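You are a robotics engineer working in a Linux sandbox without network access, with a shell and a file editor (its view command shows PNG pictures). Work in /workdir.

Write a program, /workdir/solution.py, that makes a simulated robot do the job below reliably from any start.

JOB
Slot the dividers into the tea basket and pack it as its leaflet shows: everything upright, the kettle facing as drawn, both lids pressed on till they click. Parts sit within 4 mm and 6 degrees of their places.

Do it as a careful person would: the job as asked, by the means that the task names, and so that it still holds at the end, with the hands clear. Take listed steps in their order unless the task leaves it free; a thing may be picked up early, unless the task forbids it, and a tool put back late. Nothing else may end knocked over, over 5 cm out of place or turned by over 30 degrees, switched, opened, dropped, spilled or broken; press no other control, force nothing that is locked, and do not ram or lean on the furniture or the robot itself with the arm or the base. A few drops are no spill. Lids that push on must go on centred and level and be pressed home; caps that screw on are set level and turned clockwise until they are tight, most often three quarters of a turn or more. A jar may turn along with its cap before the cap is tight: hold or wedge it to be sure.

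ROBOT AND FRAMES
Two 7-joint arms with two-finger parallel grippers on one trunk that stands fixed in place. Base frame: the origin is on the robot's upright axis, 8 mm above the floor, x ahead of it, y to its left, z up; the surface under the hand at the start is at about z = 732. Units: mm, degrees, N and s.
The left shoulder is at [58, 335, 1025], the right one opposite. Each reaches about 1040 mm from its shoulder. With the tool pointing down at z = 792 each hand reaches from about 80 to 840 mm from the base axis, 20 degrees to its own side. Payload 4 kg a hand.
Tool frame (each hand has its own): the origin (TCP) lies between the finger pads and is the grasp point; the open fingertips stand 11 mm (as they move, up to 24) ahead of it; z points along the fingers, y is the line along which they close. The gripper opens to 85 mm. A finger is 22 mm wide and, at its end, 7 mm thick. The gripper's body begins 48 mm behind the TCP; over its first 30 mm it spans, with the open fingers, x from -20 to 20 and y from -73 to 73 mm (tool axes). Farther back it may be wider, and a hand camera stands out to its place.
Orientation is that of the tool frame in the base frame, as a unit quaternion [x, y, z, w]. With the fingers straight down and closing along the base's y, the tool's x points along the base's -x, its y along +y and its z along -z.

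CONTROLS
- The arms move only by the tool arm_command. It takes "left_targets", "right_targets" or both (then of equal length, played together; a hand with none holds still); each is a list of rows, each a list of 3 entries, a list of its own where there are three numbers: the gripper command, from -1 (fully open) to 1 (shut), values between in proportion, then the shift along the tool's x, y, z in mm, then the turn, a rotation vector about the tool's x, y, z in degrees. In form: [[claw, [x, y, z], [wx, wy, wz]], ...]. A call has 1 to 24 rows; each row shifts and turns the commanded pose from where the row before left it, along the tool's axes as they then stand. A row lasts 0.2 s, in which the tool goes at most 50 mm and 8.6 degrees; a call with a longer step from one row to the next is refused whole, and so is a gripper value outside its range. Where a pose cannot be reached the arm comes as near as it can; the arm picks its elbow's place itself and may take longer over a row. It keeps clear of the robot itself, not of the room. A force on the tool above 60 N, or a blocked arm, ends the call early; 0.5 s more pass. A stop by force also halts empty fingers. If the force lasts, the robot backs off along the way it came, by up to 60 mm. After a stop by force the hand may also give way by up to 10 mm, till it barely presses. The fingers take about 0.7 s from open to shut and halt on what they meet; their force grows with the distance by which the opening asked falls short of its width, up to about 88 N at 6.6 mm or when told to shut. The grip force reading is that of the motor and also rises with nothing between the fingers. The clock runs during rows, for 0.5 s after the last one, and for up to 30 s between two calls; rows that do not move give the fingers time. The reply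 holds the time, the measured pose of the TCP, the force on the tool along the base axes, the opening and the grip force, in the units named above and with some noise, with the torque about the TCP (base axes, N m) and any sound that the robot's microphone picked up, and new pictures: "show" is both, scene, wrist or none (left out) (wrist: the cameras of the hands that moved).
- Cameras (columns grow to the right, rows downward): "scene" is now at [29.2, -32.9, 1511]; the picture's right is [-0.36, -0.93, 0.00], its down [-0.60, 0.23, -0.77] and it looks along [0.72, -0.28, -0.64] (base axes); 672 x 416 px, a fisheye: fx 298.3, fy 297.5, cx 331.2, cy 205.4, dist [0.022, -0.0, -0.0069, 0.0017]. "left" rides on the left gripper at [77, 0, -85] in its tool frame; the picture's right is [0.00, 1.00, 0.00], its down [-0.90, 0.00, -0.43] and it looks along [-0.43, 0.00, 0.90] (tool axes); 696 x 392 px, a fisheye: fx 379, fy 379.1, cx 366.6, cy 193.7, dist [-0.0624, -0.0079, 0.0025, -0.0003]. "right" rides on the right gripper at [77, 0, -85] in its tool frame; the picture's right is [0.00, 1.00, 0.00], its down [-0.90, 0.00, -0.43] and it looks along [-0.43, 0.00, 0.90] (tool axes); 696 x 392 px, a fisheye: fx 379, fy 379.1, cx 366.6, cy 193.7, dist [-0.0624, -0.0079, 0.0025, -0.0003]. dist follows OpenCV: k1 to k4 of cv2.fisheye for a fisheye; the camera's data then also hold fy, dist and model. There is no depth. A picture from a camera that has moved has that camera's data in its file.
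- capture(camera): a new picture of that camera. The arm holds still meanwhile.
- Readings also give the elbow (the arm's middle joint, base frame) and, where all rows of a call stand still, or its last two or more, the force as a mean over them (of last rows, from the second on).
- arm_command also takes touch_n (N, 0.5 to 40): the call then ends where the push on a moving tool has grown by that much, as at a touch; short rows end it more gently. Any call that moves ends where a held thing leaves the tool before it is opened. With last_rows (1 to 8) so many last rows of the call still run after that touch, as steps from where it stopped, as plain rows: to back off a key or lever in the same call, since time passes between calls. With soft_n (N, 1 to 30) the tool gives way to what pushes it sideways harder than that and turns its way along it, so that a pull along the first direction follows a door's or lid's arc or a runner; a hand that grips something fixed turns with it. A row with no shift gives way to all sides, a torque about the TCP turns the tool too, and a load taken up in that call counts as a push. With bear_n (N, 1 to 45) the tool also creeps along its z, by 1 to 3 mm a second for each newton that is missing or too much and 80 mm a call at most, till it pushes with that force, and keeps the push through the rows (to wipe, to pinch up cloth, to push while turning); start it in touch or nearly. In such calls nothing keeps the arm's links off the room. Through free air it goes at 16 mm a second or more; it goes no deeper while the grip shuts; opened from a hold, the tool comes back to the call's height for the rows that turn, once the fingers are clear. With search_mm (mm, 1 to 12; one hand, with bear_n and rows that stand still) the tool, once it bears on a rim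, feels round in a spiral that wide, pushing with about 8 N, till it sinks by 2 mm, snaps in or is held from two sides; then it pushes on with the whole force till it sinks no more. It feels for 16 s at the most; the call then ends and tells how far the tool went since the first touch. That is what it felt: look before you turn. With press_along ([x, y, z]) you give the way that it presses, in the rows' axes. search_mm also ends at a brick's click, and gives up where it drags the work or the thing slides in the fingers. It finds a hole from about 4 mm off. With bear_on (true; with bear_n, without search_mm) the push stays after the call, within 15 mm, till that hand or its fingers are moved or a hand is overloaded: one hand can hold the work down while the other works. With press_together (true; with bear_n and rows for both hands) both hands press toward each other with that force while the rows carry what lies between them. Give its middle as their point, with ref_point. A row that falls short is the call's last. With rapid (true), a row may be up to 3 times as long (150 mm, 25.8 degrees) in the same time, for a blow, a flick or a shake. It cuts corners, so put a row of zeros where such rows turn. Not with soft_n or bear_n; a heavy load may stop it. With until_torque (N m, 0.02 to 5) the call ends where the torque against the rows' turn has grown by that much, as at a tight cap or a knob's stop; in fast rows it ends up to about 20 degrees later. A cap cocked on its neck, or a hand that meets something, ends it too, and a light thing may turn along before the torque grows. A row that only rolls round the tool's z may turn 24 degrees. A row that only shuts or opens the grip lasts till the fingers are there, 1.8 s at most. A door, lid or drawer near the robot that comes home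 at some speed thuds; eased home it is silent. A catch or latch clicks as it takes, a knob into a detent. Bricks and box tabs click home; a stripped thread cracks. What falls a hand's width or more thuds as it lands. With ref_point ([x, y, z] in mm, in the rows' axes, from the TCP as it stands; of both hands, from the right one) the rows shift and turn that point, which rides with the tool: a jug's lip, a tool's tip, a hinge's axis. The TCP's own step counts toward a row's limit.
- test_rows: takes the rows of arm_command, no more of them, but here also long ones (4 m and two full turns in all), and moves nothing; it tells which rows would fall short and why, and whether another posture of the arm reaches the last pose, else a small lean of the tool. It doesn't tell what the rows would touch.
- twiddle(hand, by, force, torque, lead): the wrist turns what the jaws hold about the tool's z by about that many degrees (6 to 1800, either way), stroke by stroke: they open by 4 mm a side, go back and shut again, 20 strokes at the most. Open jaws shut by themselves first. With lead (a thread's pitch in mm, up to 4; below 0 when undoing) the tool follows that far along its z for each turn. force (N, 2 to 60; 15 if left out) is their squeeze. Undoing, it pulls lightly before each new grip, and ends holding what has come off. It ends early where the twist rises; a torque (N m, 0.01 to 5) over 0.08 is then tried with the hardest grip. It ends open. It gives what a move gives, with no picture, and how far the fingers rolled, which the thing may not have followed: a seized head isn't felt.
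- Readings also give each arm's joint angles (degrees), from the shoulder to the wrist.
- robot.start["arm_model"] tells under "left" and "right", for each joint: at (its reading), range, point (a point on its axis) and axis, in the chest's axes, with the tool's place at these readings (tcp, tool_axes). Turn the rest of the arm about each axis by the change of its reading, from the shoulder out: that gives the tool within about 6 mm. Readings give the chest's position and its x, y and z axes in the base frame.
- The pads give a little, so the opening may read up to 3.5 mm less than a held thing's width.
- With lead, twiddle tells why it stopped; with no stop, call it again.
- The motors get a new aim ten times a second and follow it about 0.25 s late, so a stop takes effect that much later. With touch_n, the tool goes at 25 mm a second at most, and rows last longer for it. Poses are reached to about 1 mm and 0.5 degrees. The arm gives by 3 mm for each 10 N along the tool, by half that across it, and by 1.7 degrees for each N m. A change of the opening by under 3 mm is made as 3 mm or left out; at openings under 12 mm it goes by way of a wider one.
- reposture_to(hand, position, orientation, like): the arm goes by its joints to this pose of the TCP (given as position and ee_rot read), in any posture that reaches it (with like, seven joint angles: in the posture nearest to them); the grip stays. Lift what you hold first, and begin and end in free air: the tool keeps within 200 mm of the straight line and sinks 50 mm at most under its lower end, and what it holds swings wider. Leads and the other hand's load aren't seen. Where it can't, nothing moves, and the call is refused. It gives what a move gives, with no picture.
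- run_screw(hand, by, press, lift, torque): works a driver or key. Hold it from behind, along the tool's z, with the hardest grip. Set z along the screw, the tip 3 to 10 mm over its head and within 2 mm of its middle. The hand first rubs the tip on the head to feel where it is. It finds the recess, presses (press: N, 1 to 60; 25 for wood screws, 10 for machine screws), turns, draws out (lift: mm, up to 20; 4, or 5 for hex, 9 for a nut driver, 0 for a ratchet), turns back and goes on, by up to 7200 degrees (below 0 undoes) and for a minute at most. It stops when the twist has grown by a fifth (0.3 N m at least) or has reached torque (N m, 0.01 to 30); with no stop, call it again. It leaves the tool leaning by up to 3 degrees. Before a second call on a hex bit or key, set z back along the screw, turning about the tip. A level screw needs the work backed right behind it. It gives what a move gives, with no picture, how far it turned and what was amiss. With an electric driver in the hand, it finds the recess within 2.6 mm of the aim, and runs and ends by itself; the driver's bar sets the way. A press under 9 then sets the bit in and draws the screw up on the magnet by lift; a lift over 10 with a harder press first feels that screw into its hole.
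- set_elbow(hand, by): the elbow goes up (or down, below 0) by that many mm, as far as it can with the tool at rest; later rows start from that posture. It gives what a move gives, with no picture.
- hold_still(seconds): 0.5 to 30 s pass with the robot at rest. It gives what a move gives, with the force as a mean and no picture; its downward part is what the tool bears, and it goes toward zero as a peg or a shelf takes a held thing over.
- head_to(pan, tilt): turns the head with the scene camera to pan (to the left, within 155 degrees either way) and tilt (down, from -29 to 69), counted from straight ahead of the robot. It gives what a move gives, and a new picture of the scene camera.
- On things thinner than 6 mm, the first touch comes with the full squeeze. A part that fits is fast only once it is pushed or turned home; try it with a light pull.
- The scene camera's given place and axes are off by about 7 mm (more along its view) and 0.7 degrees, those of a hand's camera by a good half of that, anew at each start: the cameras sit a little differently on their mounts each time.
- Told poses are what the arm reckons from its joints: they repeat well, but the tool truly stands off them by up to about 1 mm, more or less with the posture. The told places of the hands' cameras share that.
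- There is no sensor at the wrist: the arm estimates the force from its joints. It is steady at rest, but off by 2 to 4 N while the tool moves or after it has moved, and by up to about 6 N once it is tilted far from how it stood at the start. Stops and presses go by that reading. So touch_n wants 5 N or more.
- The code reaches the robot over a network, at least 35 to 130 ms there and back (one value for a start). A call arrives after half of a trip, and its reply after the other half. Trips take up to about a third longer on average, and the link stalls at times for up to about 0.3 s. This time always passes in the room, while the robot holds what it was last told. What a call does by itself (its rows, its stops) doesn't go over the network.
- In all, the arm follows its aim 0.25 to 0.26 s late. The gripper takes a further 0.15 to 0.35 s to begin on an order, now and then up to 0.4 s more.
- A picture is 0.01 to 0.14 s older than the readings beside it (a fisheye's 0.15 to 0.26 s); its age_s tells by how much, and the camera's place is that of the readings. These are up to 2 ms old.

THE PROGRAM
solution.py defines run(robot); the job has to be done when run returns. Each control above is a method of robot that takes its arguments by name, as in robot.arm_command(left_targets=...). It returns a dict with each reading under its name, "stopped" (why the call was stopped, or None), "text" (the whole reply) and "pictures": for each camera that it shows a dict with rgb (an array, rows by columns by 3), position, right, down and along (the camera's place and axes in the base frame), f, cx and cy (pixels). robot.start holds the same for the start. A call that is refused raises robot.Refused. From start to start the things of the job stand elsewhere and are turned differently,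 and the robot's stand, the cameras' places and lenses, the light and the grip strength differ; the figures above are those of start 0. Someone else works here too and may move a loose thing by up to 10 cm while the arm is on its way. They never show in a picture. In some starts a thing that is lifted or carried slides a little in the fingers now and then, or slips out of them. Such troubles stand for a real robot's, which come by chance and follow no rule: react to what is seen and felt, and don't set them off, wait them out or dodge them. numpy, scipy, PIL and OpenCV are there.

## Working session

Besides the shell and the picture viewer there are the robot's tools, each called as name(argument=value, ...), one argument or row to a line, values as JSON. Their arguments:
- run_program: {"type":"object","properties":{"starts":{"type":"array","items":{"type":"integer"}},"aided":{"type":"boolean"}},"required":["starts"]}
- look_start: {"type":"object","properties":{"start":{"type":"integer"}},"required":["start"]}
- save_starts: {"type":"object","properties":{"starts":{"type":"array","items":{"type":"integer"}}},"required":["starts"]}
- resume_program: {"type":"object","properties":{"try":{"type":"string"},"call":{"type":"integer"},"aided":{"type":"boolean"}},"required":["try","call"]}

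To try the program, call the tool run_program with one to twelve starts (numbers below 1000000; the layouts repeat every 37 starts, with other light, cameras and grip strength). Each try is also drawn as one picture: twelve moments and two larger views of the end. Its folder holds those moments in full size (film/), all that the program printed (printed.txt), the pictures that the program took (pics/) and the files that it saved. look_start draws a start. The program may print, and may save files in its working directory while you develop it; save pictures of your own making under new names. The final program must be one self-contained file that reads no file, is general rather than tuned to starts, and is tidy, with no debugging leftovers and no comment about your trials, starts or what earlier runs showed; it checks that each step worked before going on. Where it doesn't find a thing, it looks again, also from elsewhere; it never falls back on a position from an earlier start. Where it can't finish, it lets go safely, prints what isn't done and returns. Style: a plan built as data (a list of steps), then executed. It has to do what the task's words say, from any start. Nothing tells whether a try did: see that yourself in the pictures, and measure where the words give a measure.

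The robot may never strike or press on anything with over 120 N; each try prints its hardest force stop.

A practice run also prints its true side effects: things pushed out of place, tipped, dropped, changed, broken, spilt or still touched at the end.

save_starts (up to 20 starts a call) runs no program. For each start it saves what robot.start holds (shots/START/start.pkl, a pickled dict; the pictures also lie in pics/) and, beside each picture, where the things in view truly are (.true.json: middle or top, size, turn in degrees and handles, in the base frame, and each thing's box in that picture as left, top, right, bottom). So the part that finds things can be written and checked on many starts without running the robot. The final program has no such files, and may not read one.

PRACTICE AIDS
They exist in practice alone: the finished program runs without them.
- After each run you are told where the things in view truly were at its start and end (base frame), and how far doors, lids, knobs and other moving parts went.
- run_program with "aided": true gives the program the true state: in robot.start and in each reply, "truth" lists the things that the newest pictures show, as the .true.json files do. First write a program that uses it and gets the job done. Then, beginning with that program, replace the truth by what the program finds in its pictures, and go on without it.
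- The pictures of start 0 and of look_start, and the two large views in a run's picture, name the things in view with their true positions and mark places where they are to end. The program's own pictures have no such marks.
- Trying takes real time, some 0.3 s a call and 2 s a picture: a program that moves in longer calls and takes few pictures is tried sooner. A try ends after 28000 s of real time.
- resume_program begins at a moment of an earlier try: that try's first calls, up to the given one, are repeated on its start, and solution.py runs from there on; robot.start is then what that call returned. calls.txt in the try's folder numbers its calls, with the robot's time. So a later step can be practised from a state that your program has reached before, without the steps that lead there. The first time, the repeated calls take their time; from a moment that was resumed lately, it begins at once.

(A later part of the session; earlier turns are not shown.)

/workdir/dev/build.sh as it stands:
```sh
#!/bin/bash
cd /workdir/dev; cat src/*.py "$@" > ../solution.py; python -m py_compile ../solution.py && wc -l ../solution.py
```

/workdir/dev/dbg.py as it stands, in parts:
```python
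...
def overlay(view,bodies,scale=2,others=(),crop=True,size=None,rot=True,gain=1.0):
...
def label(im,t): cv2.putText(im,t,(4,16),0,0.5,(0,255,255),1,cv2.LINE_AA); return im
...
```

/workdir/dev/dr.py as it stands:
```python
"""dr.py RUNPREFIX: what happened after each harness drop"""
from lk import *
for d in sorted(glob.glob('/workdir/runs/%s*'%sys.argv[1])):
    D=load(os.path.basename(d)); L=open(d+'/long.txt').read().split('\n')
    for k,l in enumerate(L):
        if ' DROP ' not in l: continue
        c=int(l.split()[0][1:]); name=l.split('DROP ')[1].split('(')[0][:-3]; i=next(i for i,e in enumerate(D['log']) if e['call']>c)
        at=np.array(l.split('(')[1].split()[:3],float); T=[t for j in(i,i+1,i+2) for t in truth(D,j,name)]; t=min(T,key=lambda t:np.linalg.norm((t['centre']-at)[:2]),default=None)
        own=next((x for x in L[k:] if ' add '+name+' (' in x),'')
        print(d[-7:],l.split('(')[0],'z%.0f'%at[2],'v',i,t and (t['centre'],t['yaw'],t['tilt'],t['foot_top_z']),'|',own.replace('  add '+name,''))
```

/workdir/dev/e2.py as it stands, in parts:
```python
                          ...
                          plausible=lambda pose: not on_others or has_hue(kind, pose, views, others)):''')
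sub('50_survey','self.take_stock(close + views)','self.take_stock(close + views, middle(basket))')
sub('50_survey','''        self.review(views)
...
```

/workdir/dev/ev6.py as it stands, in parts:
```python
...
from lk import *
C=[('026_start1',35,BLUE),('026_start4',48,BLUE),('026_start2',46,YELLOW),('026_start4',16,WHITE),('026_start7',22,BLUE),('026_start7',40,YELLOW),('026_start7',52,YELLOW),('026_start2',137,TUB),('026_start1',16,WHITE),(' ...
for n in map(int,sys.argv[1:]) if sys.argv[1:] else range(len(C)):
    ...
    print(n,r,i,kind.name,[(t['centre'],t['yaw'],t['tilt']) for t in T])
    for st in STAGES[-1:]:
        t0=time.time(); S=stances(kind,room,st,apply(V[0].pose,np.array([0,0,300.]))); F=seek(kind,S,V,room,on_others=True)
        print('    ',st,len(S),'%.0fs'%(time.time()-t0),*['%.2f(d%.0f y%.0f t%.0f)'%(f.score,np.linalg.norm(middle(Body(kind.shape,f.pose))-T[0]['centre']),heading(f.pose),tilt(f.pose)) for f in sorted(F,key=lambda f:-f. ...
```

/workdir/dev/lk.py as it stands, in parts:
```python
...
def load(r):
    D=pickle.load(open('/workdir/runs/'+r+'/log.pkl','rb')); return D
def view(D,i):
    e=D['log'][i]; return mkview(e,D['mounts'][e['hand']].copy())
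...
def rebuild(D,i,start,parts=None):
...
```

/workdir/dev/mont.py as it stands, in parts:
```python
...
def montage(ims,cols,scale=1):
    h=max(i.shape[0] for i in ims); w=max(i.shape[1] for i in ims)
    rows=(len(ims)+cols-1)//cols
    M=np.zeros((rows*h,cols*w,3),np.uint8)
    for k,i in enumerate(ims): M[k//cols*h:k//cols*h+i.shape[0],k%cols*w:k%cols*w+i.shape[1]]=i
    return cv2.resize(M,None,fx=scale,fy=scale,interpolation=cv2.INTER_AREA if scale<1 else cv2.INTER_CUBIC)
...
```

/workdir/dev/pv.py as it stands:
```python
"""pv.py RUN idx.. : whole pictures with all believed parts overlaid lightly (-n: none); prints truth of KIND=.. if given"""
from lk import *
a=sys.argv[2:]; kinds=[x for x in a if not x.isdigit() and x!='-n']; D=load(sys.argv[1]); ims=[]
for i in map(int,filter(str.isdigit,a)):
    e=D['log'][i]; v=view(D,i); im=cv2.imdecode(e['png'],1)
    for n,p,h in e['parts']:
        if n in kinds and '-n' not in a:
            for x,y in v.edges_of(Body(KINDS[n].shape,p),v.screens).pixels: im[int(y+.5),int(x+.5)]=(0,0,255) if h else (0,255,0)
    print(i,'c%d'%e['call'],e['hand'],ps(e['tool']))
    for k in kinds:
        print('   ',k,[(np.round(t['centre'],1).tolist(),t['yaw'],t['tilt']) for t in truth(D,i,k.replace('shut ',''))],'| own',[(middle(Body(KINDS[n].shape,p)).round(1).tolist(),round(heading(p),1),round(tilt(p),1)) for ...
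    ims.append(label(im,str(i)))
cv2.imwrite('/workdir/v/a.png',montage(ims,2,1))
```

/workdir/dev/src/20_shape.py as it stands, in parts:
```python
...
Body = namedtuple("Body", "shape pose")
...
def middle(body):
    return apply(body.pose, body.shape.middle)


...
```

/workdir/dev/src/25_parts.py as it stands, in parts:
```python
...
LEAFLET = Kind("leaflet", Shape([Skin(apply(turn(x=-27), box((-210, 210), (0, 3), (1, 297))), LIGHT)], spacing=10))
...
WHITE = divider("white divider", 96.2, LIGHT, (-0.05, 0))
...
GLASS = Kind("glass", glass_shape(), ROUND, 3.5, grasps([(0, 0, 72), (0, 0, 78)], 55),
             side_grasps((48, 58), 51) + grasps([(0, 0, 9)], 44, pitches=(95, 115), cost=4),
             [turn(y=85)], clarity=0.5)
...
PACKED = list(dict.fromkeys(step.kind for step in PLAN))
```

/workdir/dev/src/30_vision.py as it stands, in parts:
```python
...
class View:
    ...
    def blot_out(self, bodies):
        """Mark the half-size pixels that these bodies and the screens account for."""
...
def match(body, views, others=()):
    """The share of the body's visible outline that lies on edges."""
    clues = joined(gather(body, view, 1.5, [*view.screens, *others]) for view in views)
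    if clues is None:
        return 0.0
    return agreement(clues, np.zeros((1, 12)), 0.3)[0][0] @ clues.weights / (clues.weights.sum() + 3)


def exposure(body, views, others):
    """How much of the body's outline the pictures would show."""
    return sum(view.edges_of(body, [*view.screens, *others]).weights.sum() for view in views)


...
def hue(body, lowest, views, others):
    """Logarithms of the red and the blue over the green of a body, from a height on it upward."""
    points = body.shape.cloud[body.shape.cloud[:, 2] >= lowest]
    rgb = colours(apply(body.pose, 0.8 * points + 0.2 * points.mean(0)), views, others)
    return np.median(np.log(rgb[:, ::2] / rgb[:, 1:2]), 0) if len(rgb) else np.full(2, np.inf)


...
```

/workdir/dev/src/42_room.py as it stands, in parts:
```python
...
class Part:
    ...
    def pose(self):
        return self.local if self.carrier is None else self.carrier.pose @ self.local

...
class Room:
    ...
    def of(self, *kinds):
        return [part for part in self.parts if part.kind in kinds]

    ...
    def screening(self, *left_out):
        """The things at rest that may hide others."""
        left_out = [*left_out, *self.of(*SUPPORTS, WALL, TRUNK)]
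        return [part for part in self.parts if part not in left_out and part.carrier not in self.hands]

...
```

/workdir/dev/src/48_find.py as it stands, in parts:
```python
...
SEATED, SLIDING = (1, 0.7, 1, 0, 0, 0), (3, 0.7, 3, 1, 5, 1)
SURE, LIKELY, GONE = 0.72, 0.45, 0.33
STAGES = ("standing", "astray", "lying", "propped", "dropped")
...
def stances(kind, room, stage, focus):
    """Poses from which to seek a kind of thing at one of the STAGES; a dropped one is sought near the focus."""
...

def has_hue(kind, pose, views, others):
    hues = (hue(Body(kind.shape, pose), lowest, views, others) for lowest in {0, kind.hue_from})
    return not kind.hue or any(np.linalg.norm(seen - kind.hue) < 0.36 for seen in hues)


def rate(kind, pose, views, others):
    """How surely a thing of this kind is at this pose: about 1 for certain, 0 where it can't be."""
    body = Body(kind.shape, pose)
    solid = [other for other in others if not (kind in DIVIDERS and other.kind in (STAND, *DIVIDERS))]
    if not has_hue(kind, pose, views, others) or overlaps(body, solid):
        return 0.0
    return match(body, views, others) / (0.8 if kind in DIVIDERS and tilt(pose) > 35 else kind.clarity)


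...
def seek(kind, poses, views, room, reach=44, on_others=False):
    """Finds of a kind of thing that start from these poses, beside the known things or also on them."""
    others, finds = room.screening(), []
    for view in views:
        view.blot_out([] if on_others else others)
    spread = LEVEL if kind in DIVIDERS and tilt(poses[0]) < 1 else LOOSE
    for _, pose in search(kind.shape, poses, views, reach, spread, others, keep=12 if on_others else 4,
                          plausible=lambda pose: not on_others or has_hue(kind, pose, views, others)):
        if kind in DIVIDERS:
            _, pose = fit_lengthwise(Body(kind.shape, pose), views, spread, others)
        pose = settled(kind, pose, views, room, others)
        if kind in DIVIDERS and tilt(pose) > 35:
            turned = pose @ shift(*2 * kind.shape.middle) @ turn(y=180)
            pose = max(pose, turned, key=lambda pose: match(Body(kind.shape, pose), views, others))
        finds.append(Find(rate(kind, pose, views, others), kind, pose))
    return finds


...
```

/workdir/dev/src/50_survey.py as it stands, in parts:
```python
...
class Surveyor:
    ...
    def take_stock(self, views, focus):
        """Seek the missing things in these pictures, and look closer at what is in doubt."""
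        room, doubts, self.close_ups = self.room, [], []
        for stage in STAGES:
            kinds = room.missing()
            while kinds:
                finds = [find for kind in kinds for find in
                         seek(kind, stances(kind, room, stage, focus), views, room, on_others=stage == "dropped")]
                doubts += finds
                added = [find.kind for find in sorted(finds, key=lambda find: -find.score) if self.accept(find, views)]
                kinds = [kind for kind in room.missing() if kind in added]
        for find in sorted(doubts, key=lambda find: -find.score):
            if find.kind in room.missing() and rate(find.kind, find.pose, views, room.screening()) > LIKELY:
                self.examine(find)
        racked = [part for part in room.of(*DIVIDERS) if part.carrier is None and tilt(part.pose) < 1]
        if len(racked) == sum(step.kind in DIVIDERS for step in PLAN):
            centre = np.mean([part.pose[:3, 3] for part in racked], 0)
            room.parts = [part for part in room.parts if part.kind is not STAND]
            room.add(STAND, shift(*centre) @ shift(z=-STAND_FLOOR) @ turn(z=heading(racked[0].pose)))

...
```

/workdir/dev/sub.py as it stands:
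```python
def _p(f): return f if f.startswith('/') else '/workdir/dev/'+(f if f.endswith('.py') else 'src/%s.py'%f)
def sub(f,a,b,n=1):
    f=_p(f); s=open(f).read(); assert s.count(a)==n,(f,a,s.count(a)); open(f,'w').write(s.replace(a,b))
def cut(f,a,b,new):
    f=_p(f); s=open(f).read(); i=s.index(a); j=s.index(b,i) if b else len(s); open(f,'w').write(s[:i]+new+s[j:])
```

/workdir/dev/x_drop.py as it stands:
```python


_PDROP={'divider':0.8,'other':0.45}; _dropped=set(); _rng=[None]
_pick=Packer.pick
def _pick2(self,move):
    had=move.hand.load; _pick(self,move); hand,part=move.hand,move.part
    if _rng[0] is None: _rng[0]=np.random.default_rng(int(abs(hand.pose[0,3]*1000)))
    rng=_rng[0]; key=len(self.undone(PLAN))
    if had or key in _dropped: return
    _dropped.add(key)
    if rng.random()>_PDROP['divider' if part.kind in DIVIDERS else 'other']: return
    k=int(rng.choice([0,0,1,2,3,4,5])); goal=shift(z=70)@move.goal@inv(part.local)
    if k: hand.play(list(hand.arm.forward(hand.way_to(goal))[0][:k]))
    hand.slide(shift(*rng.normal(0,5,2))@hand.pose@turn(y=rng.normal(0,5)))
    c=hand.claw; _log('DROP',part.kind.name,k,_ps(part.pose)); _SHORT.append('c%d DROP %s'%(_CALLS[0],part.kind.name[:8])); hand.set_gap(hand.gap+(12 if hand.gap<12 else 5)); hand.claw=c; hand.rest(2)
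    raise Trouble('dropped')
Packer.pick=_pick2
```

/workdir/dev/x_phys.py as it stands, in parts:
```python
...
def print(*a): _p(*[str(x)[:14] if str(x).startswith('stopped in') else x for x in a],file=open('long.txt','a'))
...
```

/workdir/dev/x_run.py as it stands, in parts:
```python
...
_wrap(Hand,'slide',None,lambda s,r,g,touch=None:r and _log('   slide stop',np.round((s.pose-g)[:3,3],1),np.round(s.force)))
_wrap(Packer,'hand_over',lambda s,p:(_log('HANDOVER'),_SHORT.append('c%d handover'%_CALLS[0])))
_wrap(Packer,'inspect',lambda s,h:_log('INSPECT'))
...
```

```bash
cd /workdir/dev; export OMP_NUM_THREADS=1; sed -i "s/_wrap(Packer,'hand_over',lambda s,p:/_wrap(Packer,'hand_over',lambda s,p,g:/" x_run.py; cat all0.txt | grep -v "^[0-9]* t[0-9]* rows[0-9]* rep[0-9]* *$" | cut -d' ' -f1,5- ; echo; grep "!!\|FAIL" all5.txt all6.txt; python - <<'E'
from lk import *
D=load('029_start1'); print([i for i,e in enumerate(D['log']) if 752<e['call']<780])
E
grep -n "glass" ../runs/029_start1/long.txt | tail -50 | grep "add\|DROP" | cut -c1-150
```

```text
0 cup:r2L cup:r5U 
2 pink lid:r11 
3 pink lid:r14 tissue p:r3L tissue p:r7U glass:r5U 
5 sugar tu:r2L sugar tu:r5U glass:r3L glass:r5U 
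6 sugar tu:r4L sugar tu:r7U pink lid:r12 
8 glass:r26L glass:r5U glass:r2L glass:r5U 
10 tissue p:r3L tissue p:r6U glass:r3L glass:r4U 
11 yellow d:r11 cup:r3L cup:r6U pink lid:r15 
12 sugar tu:r14 
13 pink lid:r10 
14 cup:r3L cup:r5U pink lid:r9 tissue p:r4L tissue p:r6U 
15 blue div:l11 tissue p:r5L tissue p:r7U glass:r3L glass:r5U 
16 yellow d:l13 
17 cup:r2L cup:r8U pink lid:r10 
19 yellow d:l9 pink lid:r11 
20 pink lid:r15 
21 cup:r4L cup:r6U 
23 sugar tu:r5L sugar tu:r8U glass:r3L glass:r5U 
24 yellow d:l13 sugar tu:r10 
26 sugar tu:r11 
27 cup:r9 sugar tu:l10 pink lid:r10 tissue p:r3L tissue p:r6U tissue p:r13 
28 cup:r4L cup:r7U 
29 pink lid:r14 
30 sugar tu:r3L sugar tu:r6U glass:r2L glass:r5U !!glass: the right hand finds no clear way 
31 cup:r2L cup:r5U glass:r3L glass:r4U 
32 cup:r4L cup:r6U pink lid:r11 
33 cup:r2L cup:r5U tissue p:r5L tissue p:r6U 
36 !!pink lid: there is no way to move the pink lid !!pink lid: there is no way to move the pink lid FAIL 

[119, 120, 121, 122, 123, 124]
16:c67   add glass (700.3 -292.4 751.0 y-78.4 t0.0)
22:c67   add glass (689.5 -169.6 751.0 y-69.3 t0.0)
254:c752 DROP glass 0 (693.5 -164.3 811.6 y-68.9 t3.6)
269:c779   add glass (835.6 -236.1 765.4 y-49.6 t92.7)grep: all6.txt: No such file or directory
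```

```bash
cd /workdir/dev; export OMP_NUM_THREADS=1; python pv.py 029_start1 119 120 122 123 glass leaflet | cut -c1-250 | head -3; sed -n 254,300p ../runs/029_start1/long.txt | grep -v "refit\|seek" | cut -c1-150;  timeout 300 python sim.py -v 30 | tail -9 | cut -c1-250
```

```text
119 c763 right (651.5 -163.0 969.1 y169.9 t176.4)
    glass [([732.0, -103.0, 765.0], 8.0, 85), ([621.0, 11.0, 796.0], 106.0, 0)] | own [([620.9, 11.4, 797.0], np.float64(-77.0), np.float64(0.0))]
    leaflet [([852.0, -60.0, 873.0], -72.0, 0)] | own [([827.7, -67.1, 873.1], np.float64(-71.9), np.float64(0.0))]
c752 DROP glass 0 (693.5 -164.3 811.6 y-68.9 t3.6)
c754 TROUBLE advance dropped
c754 RECOVER
c779   add glass (835.6 -236.1 765.4 y-49.6 t92.7)
c779   examine glass 0.93 (831.9 -236.4 773.7 y43.0 t89.5) True 124
c779 STEP glass t1456
c779 TROUBLE advance there is no way to move the glass
c779 RECOVER
c795 STEP glass t1532
c795 TROUBLE advance there is no way to move the glass
c795 RECOVER
c811 STEP glass t1610
c811 TROUBLE advance there is no way to move the glass
c811 RECOVER
c827 STEP glass t1688
c827 TROUBLE advance there is no way to move the glass
c827 RECOVER
c843 STEP glass t1766
c843 TROUBLE advance there is no way to move the glass
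c843 RECOVER
```

View /workdir/v/a.png

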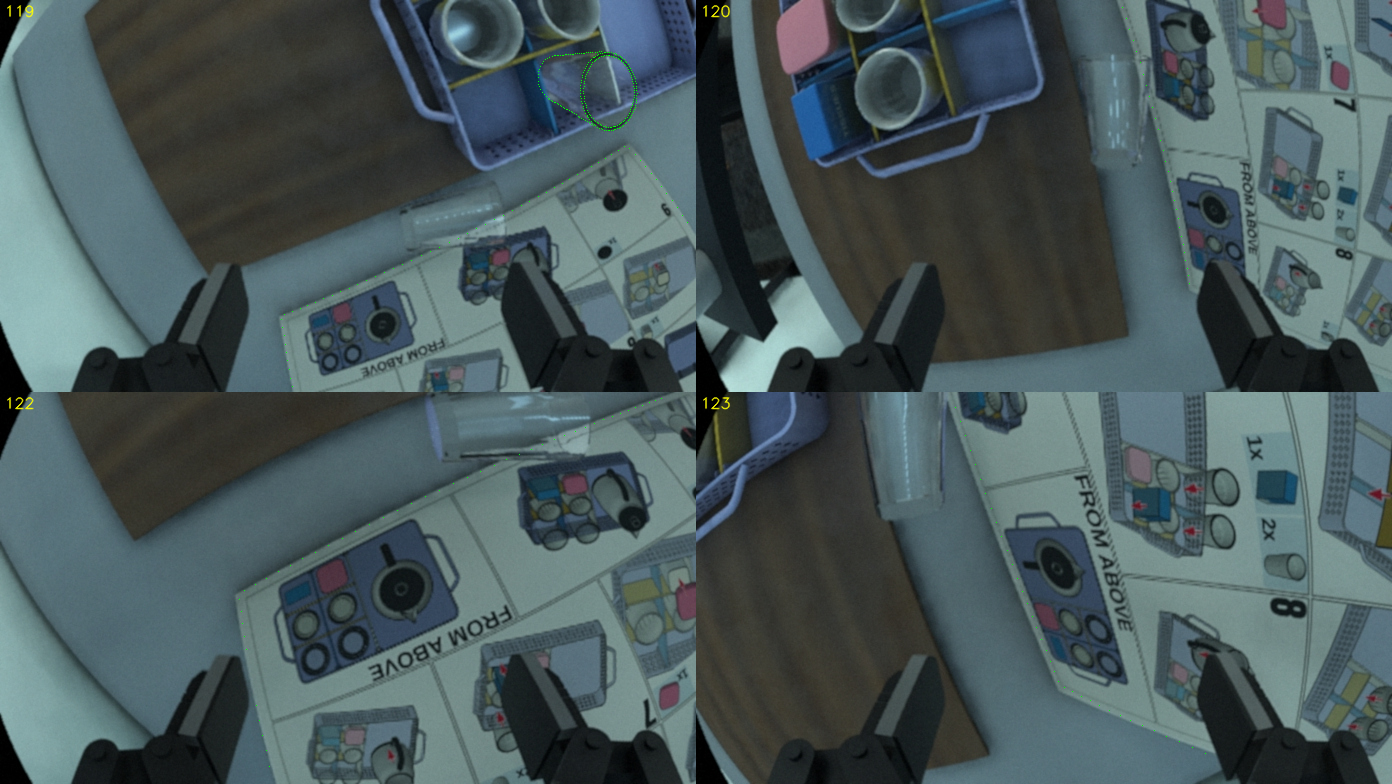

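```bash
cd /workdir/dev; export OMP_NUM_THREADS=1; cat > e7.py <<'E'
from sub import *
cut('48_find','def has_hue(','def rate(','''def looks_right(kind, pose, views, others):
    """Whether a thing at this pose would be fairly well in sight, and the pictures show its hue there."""
    body = Body(kind.shape, pose)
    hues = (hue(body, lowest, views, others) for lowest in {0, kind.hue_from})
    return ((not kind.hue or any(np.linalg.norm(seen - kind.hue) < 0.36 for seen in hues))
            and exposure(body, views, others) > 0.3 * exposure(body, views, []))


''')
sub('48_find','has_hue(','looks_right(',2)
sub('48_find','view.blot_out([] if on_others else others)','view.blot_out(room.of(LEAFLET) if on_others else others)')
sub('ev6.py',"('023_start54',None,WHITE)]","('023_start54',None,WHITE),('029_start1',119,GLASS)]")
sub('ev6.py',"for st in STAGES[-1:]:","for st in STAGES[2::2]:")
sub('ev6.py',"on_others=True","on_others=st=='dropped'")
sub('ev6.py',"[:6]]","[:4]]")
E
python e7.py; python ev6.py 11 7 0 1; cat o1.txt o2.txt | wc -l; ls all*.txt
```

```text
11 029_start1 119 glass [([732.0, -103.0, 765.0], 8.0, 85)]
     lying 2016 5s 0.67(d419 y104 t85) 0.62(d414 y-81 t85) 0.62(d414 y-80 t85) 0.45(d1 y93 t85)
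     dropped 3285 14s 0.31(d104 y110 t87) 0.26(d113 y-77 t85) 0.17(d113 y111 t85) 0.00(d173 y-169 t87)
7 026_start2 137 sugar tub [([465.0, -122.0, 809.0], -80.0, 51)]
     lying 2016 6s 0.39(d166 y-82 t88) 0.37(d164 y101 t88) 0.35(d163 y-82 t88) 0.27(d196 y8 t88)
     dropped 3510 15s 1.12(d0 y11 t51) 1.12(d0 y11 t51) 1.12(d0 y11 t51) 0.63(d12 y20 t70)
0 026_start1 35 blue divider [([426.0, 376.0, 777.0], 13.0, 27)]
     lying 2520 6s 0.00(d292 y-76 t93) 0.00(d310 y-76 t93) 0.00(d189 y-75 t90) 0.00(d212 y-77 t90)
     dropped 8100 36s 1.32(d1 y13 t27) 1.32(d1 y13 t27) 1.32(d1 y13 t27) 0.62(d13 y13 t0)
1 026_start4 48 blue divider [([447.0, 360.0, 784.0], 16.0, 58)]
     lying 2520 6s 0.00(d188 y-70 t101) 0.00(d187 y-70 t101) 0.00(d321 y-72 t82) 0.00(d185 y106 t67)
     dropped 8100 36s 0.77(d1 y16 t56) 0.77(d1 y16 t56) 0.77(d1 y16 t56) 0.77(d1 y16 t56)
23
all0.txt
all1.txt
all5.txt
```

```bash
cd /workdir/dev; export OMP_NUM_THREADS=1; cat > t1.py <<'E'
from lk import *
D=load('029_start1'); room,h=rebuild(D,119,1); V=[view(D,j) for j in range(119,122)]; W=[view(D,j) for j in range(122,125)]; O=room.screening()
F=seek(GLASS,stances(GLASS,room,'lying',np.zeros(3)),V,room)
for f in F:
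    b=Body(GLASS.shape,f.pose); g=seek(GLASS,[f.pose],W,room,reach=4)[0]
    print('%.2f'%f.score,middle(b).round(),f.pose[:3,2].round(2),'exp %.0f %.0f'%(exposure(b,V,O),exposure(b,V,[])),[round(match(b,[v],O),2) for v in V],'close %.2f'%g.score)
b=min((Body(GLASS.shape,f.pose) for f in F),key=lambda b:np.linalg.norm(middle(b)-[732,-103,765]))
cv2.imwrite('/workdir/v/a.png',montage([overlay(v,[b],others=v.screens,size=330) for v in V],3,1))
for p in room.of(*PACKED): print(p.kind.name,round(exposure(p,V,room.screening(p))),end='; ')
E
python t1.py
```

```text
0.67 [ 314. -127.  765.] [-0.25  0.96  0.09] exp 31 31 [0.0, np.float64(0.33), 0.0] close 0.00
0.62 [ 331. -207.  765.] [ 0.17 -0.98  0.09] exp 37 37 [0.0, np.float64(0.31), 0.0] close 0.00
0.62 [ 331. -206.  765.] [ 0.16 -0.98  0.09] exp 37 37 [0.0, np.float64(0.31), 0.0] close 0.00
0.45 [ 732. -102.  765.] [-0.05  0.99  0.09] exp 170 170 [np.float64(0.2), np.float64(0.19), np.float64(0.27)] close 0.66
glass 157; kettle lid 2; cup 81; tissue pack 52; yellow divider 88; kettle 19; white divider 11; blue divider 127; yellow divider 17; cup 162; shut sugar tub 45; 
```

View /workdir/v/a.png

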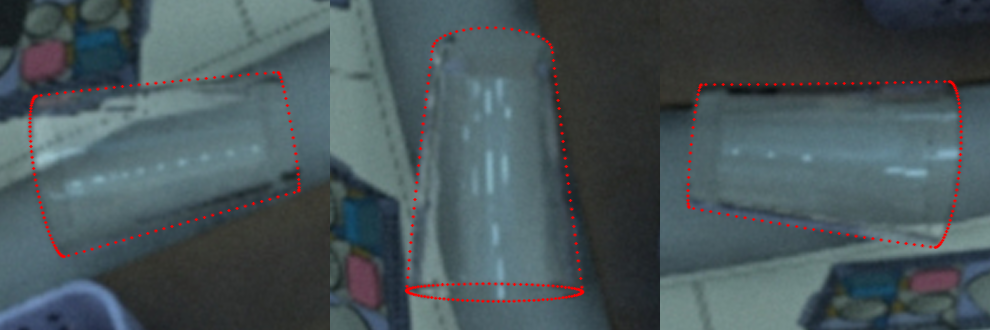

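```bash
cd /workdir/dev; export OMP_NUM_THREADS=1; cat > e8.py <<'E'
from sub import *
sub('48_find','SURE, LIKELY, GONE = 0.72, 0.45, 0.33','SURE, LIKELY, POSSIBLE, GONE = 0.72, 0.45, 0.38, 0.33')
sub('48_find','keep=12 if on_others else 4','keep=12 if on_others else 6')
sub('50_survey','room.screening()) > LIKELY:','room.screening()) > POSSIBLE:')
E
python e8.py; ./build.sh x_run.py x_drop.py
```

```text
2156 ../solution.py
```

run_program(
  starts=[2,4,7,9],
  aided=true,
)

```text
start 2: the program ran to its end; ended at 765 s after 523 calls; force stops 0; side effects: none; picture: runs/030_start2/film.png
truly, at the start (base frame, mm): purple tea basket middle [510.0, -15.0, 781.0], turned -81.0 degrees; short yellow divider middle [409.0, 402.0, 781.0], turned 9.0 degrees; notched blue divider middle [414.0, 369.0, 781.0], turned 9.0 degrees; short yellow divider middle [419.0, 335.0, 781.0], turned 9.0 degrees; plain white divider middle [424.0, 302.0, 781.0], turned 9.0 degrees; small travel kettle middle [496.0, 229.0, 814.0], turned -81.0 degrees; small tea glass middle [638.0, -215.0, 795.0], turned 90.0 degrees; small fluted cup middle [513.0, -238.0, 786.0], turned 63.0 degrees; small tea glass middle [638.0, -344.0, 795.0], turned 99.0 degrees; small fluted cup middle [557.0, -327.0, 786.0], turned -70.0 degrees; square sugar tub middle [374.0, -286.0, 783.0], turned -111.0 degrees; blue tissue pack middle [303.0, 128.0, 793.0], turned -33.0 degrees; black kettle lid middle [327.0, -22.0, 769.0], turned -66.0 degrees; pink tub lid middle [621.0, -443.0, 755.0], turned 158.0 degrees; wooden packing board middle [473.0, -6.0, 748.0], turned -81.0 degrees; tea basket leaflet middle [807.0, -106.0, 876.0], turned -84.0 degrees
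truly, at the end (base frame, mm): purple tea basket middle [511.0, -12.0, 781.0], turned -80.0 degrees; short yellow divider middle [510.0, 310.0, 770.0], turned 32.0 degrees; notched blue divider middle [522.0, -80.0, 779.0], turned -170.0 degrees; short yellow divider middle [554.0, -74.0, 779.0], turned -80.0 degrees; plain white divider middle [510.0, -8.0, 779.0], turned 10.0 degrees; small travel kettle middle [496.0, 229.0, 814.0], turned -81.0 degrees; small tea glass middle [638.0, -215.0, 795.0], turned 90.0 degrees; small fluted cup middle [513.0, -238.0, 786.0], turned 63.0 degrees; small tea glass middle [638.0, -344.0, 795.0], turned 99.0 degrees; small fluted cup middle [557.0, -327.0, 786.0], turned -70.0 degrees; square sugar tub middle [374.0, -286.0, 783.0], turned -111.0 degrees; blue tissue pack middle [303.0, 128.0, 793.0], turned -33.0 degrees; black kettle lid middle [327.0, -22.0, 769.0], turned -66.0 degrees; pink tub lid middle [621.0, -443.0, 755.0], turned 158.0 degrees; divider stand middle [415.0, 358.0, 762.0], turned -81.0 degrees; chrome thumb nut middle [482.0, 537.0, 752.0], turned 96.0 degrees
Stopped: there is no way to lift the yellow divider.
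Not done: yellow divider, cup, cup, sugar tub, pink lid, tissue pack, glass, glass, kettle, kettle lid.
calls 523 t952 c177 DROP blue div; c207 handover; c298 DROP yellow d; c370 handover; c370 there is no way to lift the yellow divider; c388 handover; c388 there is no way to lift the yellow divider; c405 handover; c405 there is no way to lift the yellow divider; c421 handover; c421 there is no way to lift the yellow divider; c437 handover; c437 there is no way to lift the yellow divider; c453 handover 25

start 4: the program ran to its end; ended at 2176 s after 1274 calls; force stops 0; side effects: none; picture: runs/030_start4/film.png
truly, at the start (base frame, mm): purple tea basket middle [587.0, 8.0, 784.0], turned -74.0 degrees; short yellow divider middle [432.0, 408.0, 783.0], turned 16.0 degrees; notched blue divider middle [442.0, 376.0, 783.0], turned 16.0 degrees; short yellow divider middle [452.0, 343.0, 783.0], turned 16.0 degrees; plain white divider middle [461.0, 311.0, 783.0], turned 16.0 degrees; small travel kettle middle [541.0, 248.0, 816.0], turned -74.0 degrees; small tea glass middle [727.0, -201.0, 798.0], turned 106.0 degrees; small fluted cup middle [655.0, -245.0, 788.0], turned 147.0 degrees; small tea glass middle [744.0, -326.0, 798.0], turned 74.0 degrees; small fluted cup middle [661.0, -330.0, 788.0], turned 106.0 degrees; square sugar tub middle [546.0, -270.0, 785.0], turned -161.0 degrees; blue tissue pack middle [471.0, -116.0, 795.0], turned 30.0 degrees; black kettle lid middle [392.0, 112.0, 771.0], turned -167.0 degrees; pink tub lid middle [578.0, -370.0, 762.0], turned 90.0 degrees; wooden packing board middle [549.0, 12.0, 750.0], turned -74.0 degrees; divider stand middle [447.0, 360.0, 764.0], turned -74.0 degrees
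truly, at the end (base frame, mm): purple tea basket middle [586.0, 8.0, 784.0], turned -73.0 degrees; short yellow divider middle [637.0, -49.0, 781.0], turned 107.0 degrees; notched blue divider middle [605.0, -58.0, 781.0], turned 17.0 degrees; short yellow divider middle [574.0, -67.0, 781.0], turned -72.0 degrees; plain white divider middle [585.0, 13.0, 781.0], turned 17.0 degrees; small travel kettle middle [552.0, 53.0, 820.0], turned -34.0 degrees; small tea glass middle [664.0, -11.0, 802.0], turned 126.0 degrees; small fluted cup middle [593.0, -32.0, 792.0], turned 132.0 degrees; small tea glass middle [679.0, -73.0, 802.0], turned 141.0 degrees; small fluted cup middle [616.0, -92.0, 792.0], turned 62.0 degrees; square sugar tub middle [534.0, -50.0, 789.0], turned -172.0 degrees; blue tissue pack middle [553.0, -111.0, 799.0], turned 107.0 degrees; black kettle lid middle [392.0, 112.0, 771.0], turned -167.0 degrees; pink tub lid middle [534.0, -50.0, 818.0], turned 98.0 degrees; divider stand middle [444.0, 370.0, 764.0], turned -72.0 degrees; chrome thumb nut middle [504.0, 528.0, 754.0], turned 103.0 degrees
Stopped: the kettle is not to be found.
Not done: cup, shut sugar tub, glass, kettle, kettle lid.
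calls 1274 t3272 c116 DROP blue div; c225 DROP yellow d; c256 handover; c339 DROP cup; c528 DROP tissue p; c592 the glass is not where it was; c624 DROP glass; c841 DROP kettle; c859 everywhere; c894 the kettle is not to be found; c898 everywhere; c946 the kettle is not to be found; c950 everywhere; c992 the kettle is not to be found 32

start 7: the program ran to its end; ended at 677 s after 401 calls; force stops 0; side effects: none; picture: runs/030_start7/film.png
truly, at the start (base frame, mm): purple tea basket middle [550.0, 13.0, 779.0], turned -90.0 degrees; short yellow divider middle [515.0, 441.0, 778.0], turned 0.0 degrees; notched blue divider middle [515.0, 407.0, 778.0], turned 0.0 degrees; short yellow divider middle [515.0, 373.0, 778.0], turned 0.0 degrees; plain white divider middle [515.0, 339.0, 778.0], turned 0.0 degrees; small travel kettle middle [574.0, 256.0, 811.0], turned -90.0 degrees; small tea glass middle [625.0, -227.0, 793.0], turned 90.0 degrees; small fluted cup middle [525.0, -227.0, 783.0], turned 90.0 degrees; small tea glass middle [621.0, -306.0, 793.0], turned -155.0 degrees; small fluted cup middle [568.0, -399.0, 783.0], turned -178.0 degrees; square sugar tub middle [449.0, -237.0, 780.0], turned 104.0 degrees; blue tissue pack middle [389.0, -153.0, 790.0], turned -132.0 degrees; black kettle lid middle [365.0, 247.0, 766.0], turned -62.0 degrees; pink tub lid middle [392.0, -391.0, 757.0], turned -45.0 degrees; wooden packing board middle [515.0, 28.0, 745.0], turned -90.0 degrees; divider stand middle [515.0, 390.0, 759.0], turned -90.0 degrees
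truly, at the end (base frame, mm): purple tea basket middle [550.0, 13.0, 779.0], turned -90.0 degrees; short yellow divider middle [515.0, 441.0, 778.0], turned 0.0 degrees; notched blue divider middle [515.0, 407.0, 778.0], turned 0.0 degrees; short yellow divider middle [515.0, 374.0, 778.0], turned -1.0 degrees; plain white divider middle [506.0, 321.0, 815.0], turned -28.0 degrees; small travel kettle middle [574.0, 256.0, 811.0], turned -90.0 degrees; small tea glass middle [625.0, -227.0, 793.0], turned 90.0 degrees; small fluted cup middle [525.0, -227.0, 783.0], turned 90.0 degrees; small tea glass middle [621.0, -306.0, 793.0], turned -155.0 degrees; small fluted cup middle [568.0, -399.0, 783.0], turned -178.0 degrees; square sugar tub middle [449.0, -237.0, 780.0], turned 104.0 degrees; blue tissue pack middle [389.0, -153.0, 790.0], turned -132.0 degrees; black kettle lid middle [365.0, 247.0, 766.0], turned -62.0 degrees; pink tub lid middle [392.0, -391.0, 757.0], turned -45.0 degrees; divider stand middle [515.0, 390.0, 759.0], turned -90.0 degrees; chrome thumb nut middle [618.0, 532.0, 749.0], turned 87.0 degrees
Stopped: there is no way to lift the white divider.
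Not done: white divider, blue divider, yellow divider, yellow divider, cup, cup, sugar tub, pink lid, tissue pack, glass, glass, kettle, kettle lid.
calls 401 t874 c96 DROP white di; c174 everywhere; c251 handover; c251 there is no way to lift the white divider; c269 handover; c269 there is no way to lift the white divider; c287 handover; c287 there is no way to lift the white divider; c305 handover; c305 there is no way to lift the white divider; c323 handover; c323 there is no way to lift the white divider; c341 handover; c341 there is no way to lift the white divider 21

start 9: the program ran to its end; ended at 375 s after 236 calls; force stops 0; side effects: none; picture: runs/030_start9/film.png
truly, at the start (base frame, mm): purple tea basket middle [574.0, -15.0, 787.0], turned -81.0 degrees; short yellow divider middle [473.0, 402.0, 786.0], turned 9.0 degrees; notched blue divider middle [479.0, 368.0, 786.0], turned 9.0 degrees; short yellow divider middle [484.0, 335.0, 786.0], turned 9.0 degrees; plain white divider middle [489.0, 301.0, 786.0], turned 9.0 degrees; small travel kettle middle [560.0, 228.0, 819.0], turned -81.0 degrees; small tea glass middle [686.0, -241.0, 801.0], turned 99.0 degrees; small fluted cup middle [587.0, -256.0, 791.0], turned 99.0 degrees; small tea glass middle [694.0, -398.0, 801.0], turned -75.0 degrees; small fluted cup middle [691.0, -320.0, 791.0], turned 25.0 degrees; square sugar tub middle [375.0, -166.0, 783.0], turned -132.0 degrees; blue tissue pack middle [549.0, -373.0, 798.0], turned 36.0 degrees; black kettle lid middle [348.0, 203.0, 774.0], turned 103.0 degrees; pink tub lid middle [445.0, -410.0, 765.0], turned 135.0 degrees; divider stand middle [481.0, 352.0, 767.0], turned -81.0 degrees; wooden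 packing board middle [538.0, -6.0, 753.0], turned -81.0 degrees
truly, at the end (base frame, mm): purple tea basket middle [574.0, -15.0, 787.0], turned -81.0 degrees; short yellow divider middle [473.0, 402.0, 786.0], turned 9.0 degrees; notched blue divider middle [479.0, 368.0, 786.0], turned 9.0 degrees; short yellow divider middle [484.0, 336.0, 786.0], turned 9.0 degrees; plain white divider middle [485.0, 242.0, 771.0], turned 47.0 degrees; small travel kettle middle [560.0, 228.0, 819.0], turned -81.0 degrees; small tea glass middle [686.0, -241.0, 801.0], turned 99.0 degrees; small fluted cup middle [587.0, -256.0, 791.0], turned 99.0 degrees; small tea glass middle [694.0, -398.0, 801.0], turned -75.0 degrees; small fluted cup middle [691.0, -320.0, 791.0], turned 25.0 degrees; square sugar tub middle [375.0, -166.0, 783.0], turned -132.0 degrees; blue tissue pack middle [549.0, -373.0, 798.0], turned 36.0 degrees; black kettle lid middle [348.0, 203.0, 774.0], turned 103.0 degrees; pink tub lid middle [445.0, -410.0, 765.0], turned 135.0 degrees; divider stand middle [481.0, 352.0, 767.0], turned -81.0 degrees; chrome thumb nut middle [542.0, 500.0, 757.0], turned 97.0 degrees
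Stopped: there is no way to lift the white divider.
Not done: white divider, blue divider, yellow divider, yellow divider, cup, cup, sugar tub, pink lid, tissue pack, glass, glass, kettle, kettle lid.
calls 236 t472 c82 DROP white di; c110 handover; c110 there is no way to lift the white divider; c125 handover; c125 there is no way to lift the white divider; c140 handover; c140 there is no way to lift the white divider; c155 handover; c155 there is no way to lift the white divider; c170 handover; c170 there is no way to lift the white divider; c185 handover; c185 there is no way to lift the white divider; c200 handover 20
```

```bash
cd /workdir/dev; export OMP_NUM_THREADS=1; grep "!!\|FAIL" all5.txt all6.txt; python dr.py 030 | cut -c1-190; cat > t1.py <<'E'
from lk import *
ims=[]
for r,c in (('030_start2',370),('030_start7',251),('030_start9',110),('030_start4',841)):
    D=load(r); i=next(i for i,e in enumerate(D['log']) if e['call']>c); print(r,i); ims.append(label(cv2.imdecode(D['log'][i+1]['png'],1),r))
cv2.imwrite('/workdir/v/a.png',montage(ims,2,1))
E
python t1.py
```

```text
all5.txt:29 t34 rows1331 rep10 FAIL a part keeps ending up out of place 
all5.txt:33 t64 rows1210 rep14 cup:r2L cup:r5U !!pink lid: there is no way to move the pink lid !!pink lid: there is no way to move the pink lid FAIL 
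all5.txt:36 t81 rows1113 rep12 !!pink lid: there is no way to move the pink lid !!pink lid: there is no way to move the pink lid FAIL 
all6.txt:11 t8 rows910 rep11 blue div:l13 yellow d:r11 yellow d:l20L !!yellow divider: there is no way to lift the yellow divider !!yellow divider: there is no way to lift the yellow divider FAIL 
all6.txt:20 t18 rows971 rep13 !!pink lid: there is no way to move the pink lid !!pink lid: there is no way to move the pink lid FAIL 
all6.txt:24 t22 rows1156 rep3 FAIL a part keeps ending up out of place 
all6.txt:36 t35 rows1088 rep12 !!pink lid: there is no way to move the pink lid !!pink lid: there is no way to move the pink lid FAIL 
_start2 c177 DROP blue divider 2  z897 v 25 ([431.0, 394.0, 778.0], 9.0, 36, [759.0, 797.0]) | c207  (433.1 382.0 760.2 y-171.0 t35.5)
_start2 c298 DROP yellow divider 5  z912 v 43 ([510.0, 310.0, 770.0], 32.0, 46, [753.0, 786.0]) | c329  (502.2 323.6 753.9 y31.9 t45.8)
_start4 c116 DROP blue divider 2  z894 v 22 ([462.0, 384.0, 783.0], 16.0, 8, [761.0, 805.0]) | c135  (461.8 386.8 761.7 y16.4 t0.0)
_start4 c225 DROP yellow divider 2  z908 v 39 ([390.0, 324.0, 770.0], 10.0, 91, [755.0, 785.0]) | c256  (386.6 345.8 771.0 y10.4 t90.7)
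_start4 c339 DROP cup 0  z816 v 57 ([653.0, -241.0, 788.0], 143.0, 0, [755.0, 821.0]) | c356  (652.7 -240.6 755.7 y-73.2 t0.0)
_start4 c528 DROP tissue pack 4  z863 v 86 ([453.0, -124.0, 795.0], 62.0, 0, [755.0, 835.0]) | c545  (452.2 -123.9 755.7 y62.7 t0.0)
_start4 c624 DROP glass 4  z865 v 101 ([736.0, -172.0, 798.0], 122.0, 0, [755.0, 840.0]) | c680  (764.6 -237.6 775.3 y143.1 t92.9)
_start4 c841 DROP kettle 3  z838 v 142 ([552.0, 53.0, 820.0], -34.0, 65, [711.0, 929.0]) | 
_start7 c96 DROP white divider 5  z908 v 16 ([506.0, 321.0, 815.0], -28.0, 90, [750.0, 879.0]) | c251  (352.7 355.1 749.1 y-92.5 t104.3)
_start9 c82 DROP white divider 5  z959 v 19 ([485.0, 242.0, 771.0], 47.0, 96, [758.0, 783.0]) | c110  (469.5 256.6 773.3 y47.3 t96.4)
030_start2 55
030_start7 53
030_start9 25
030_start4 142
```

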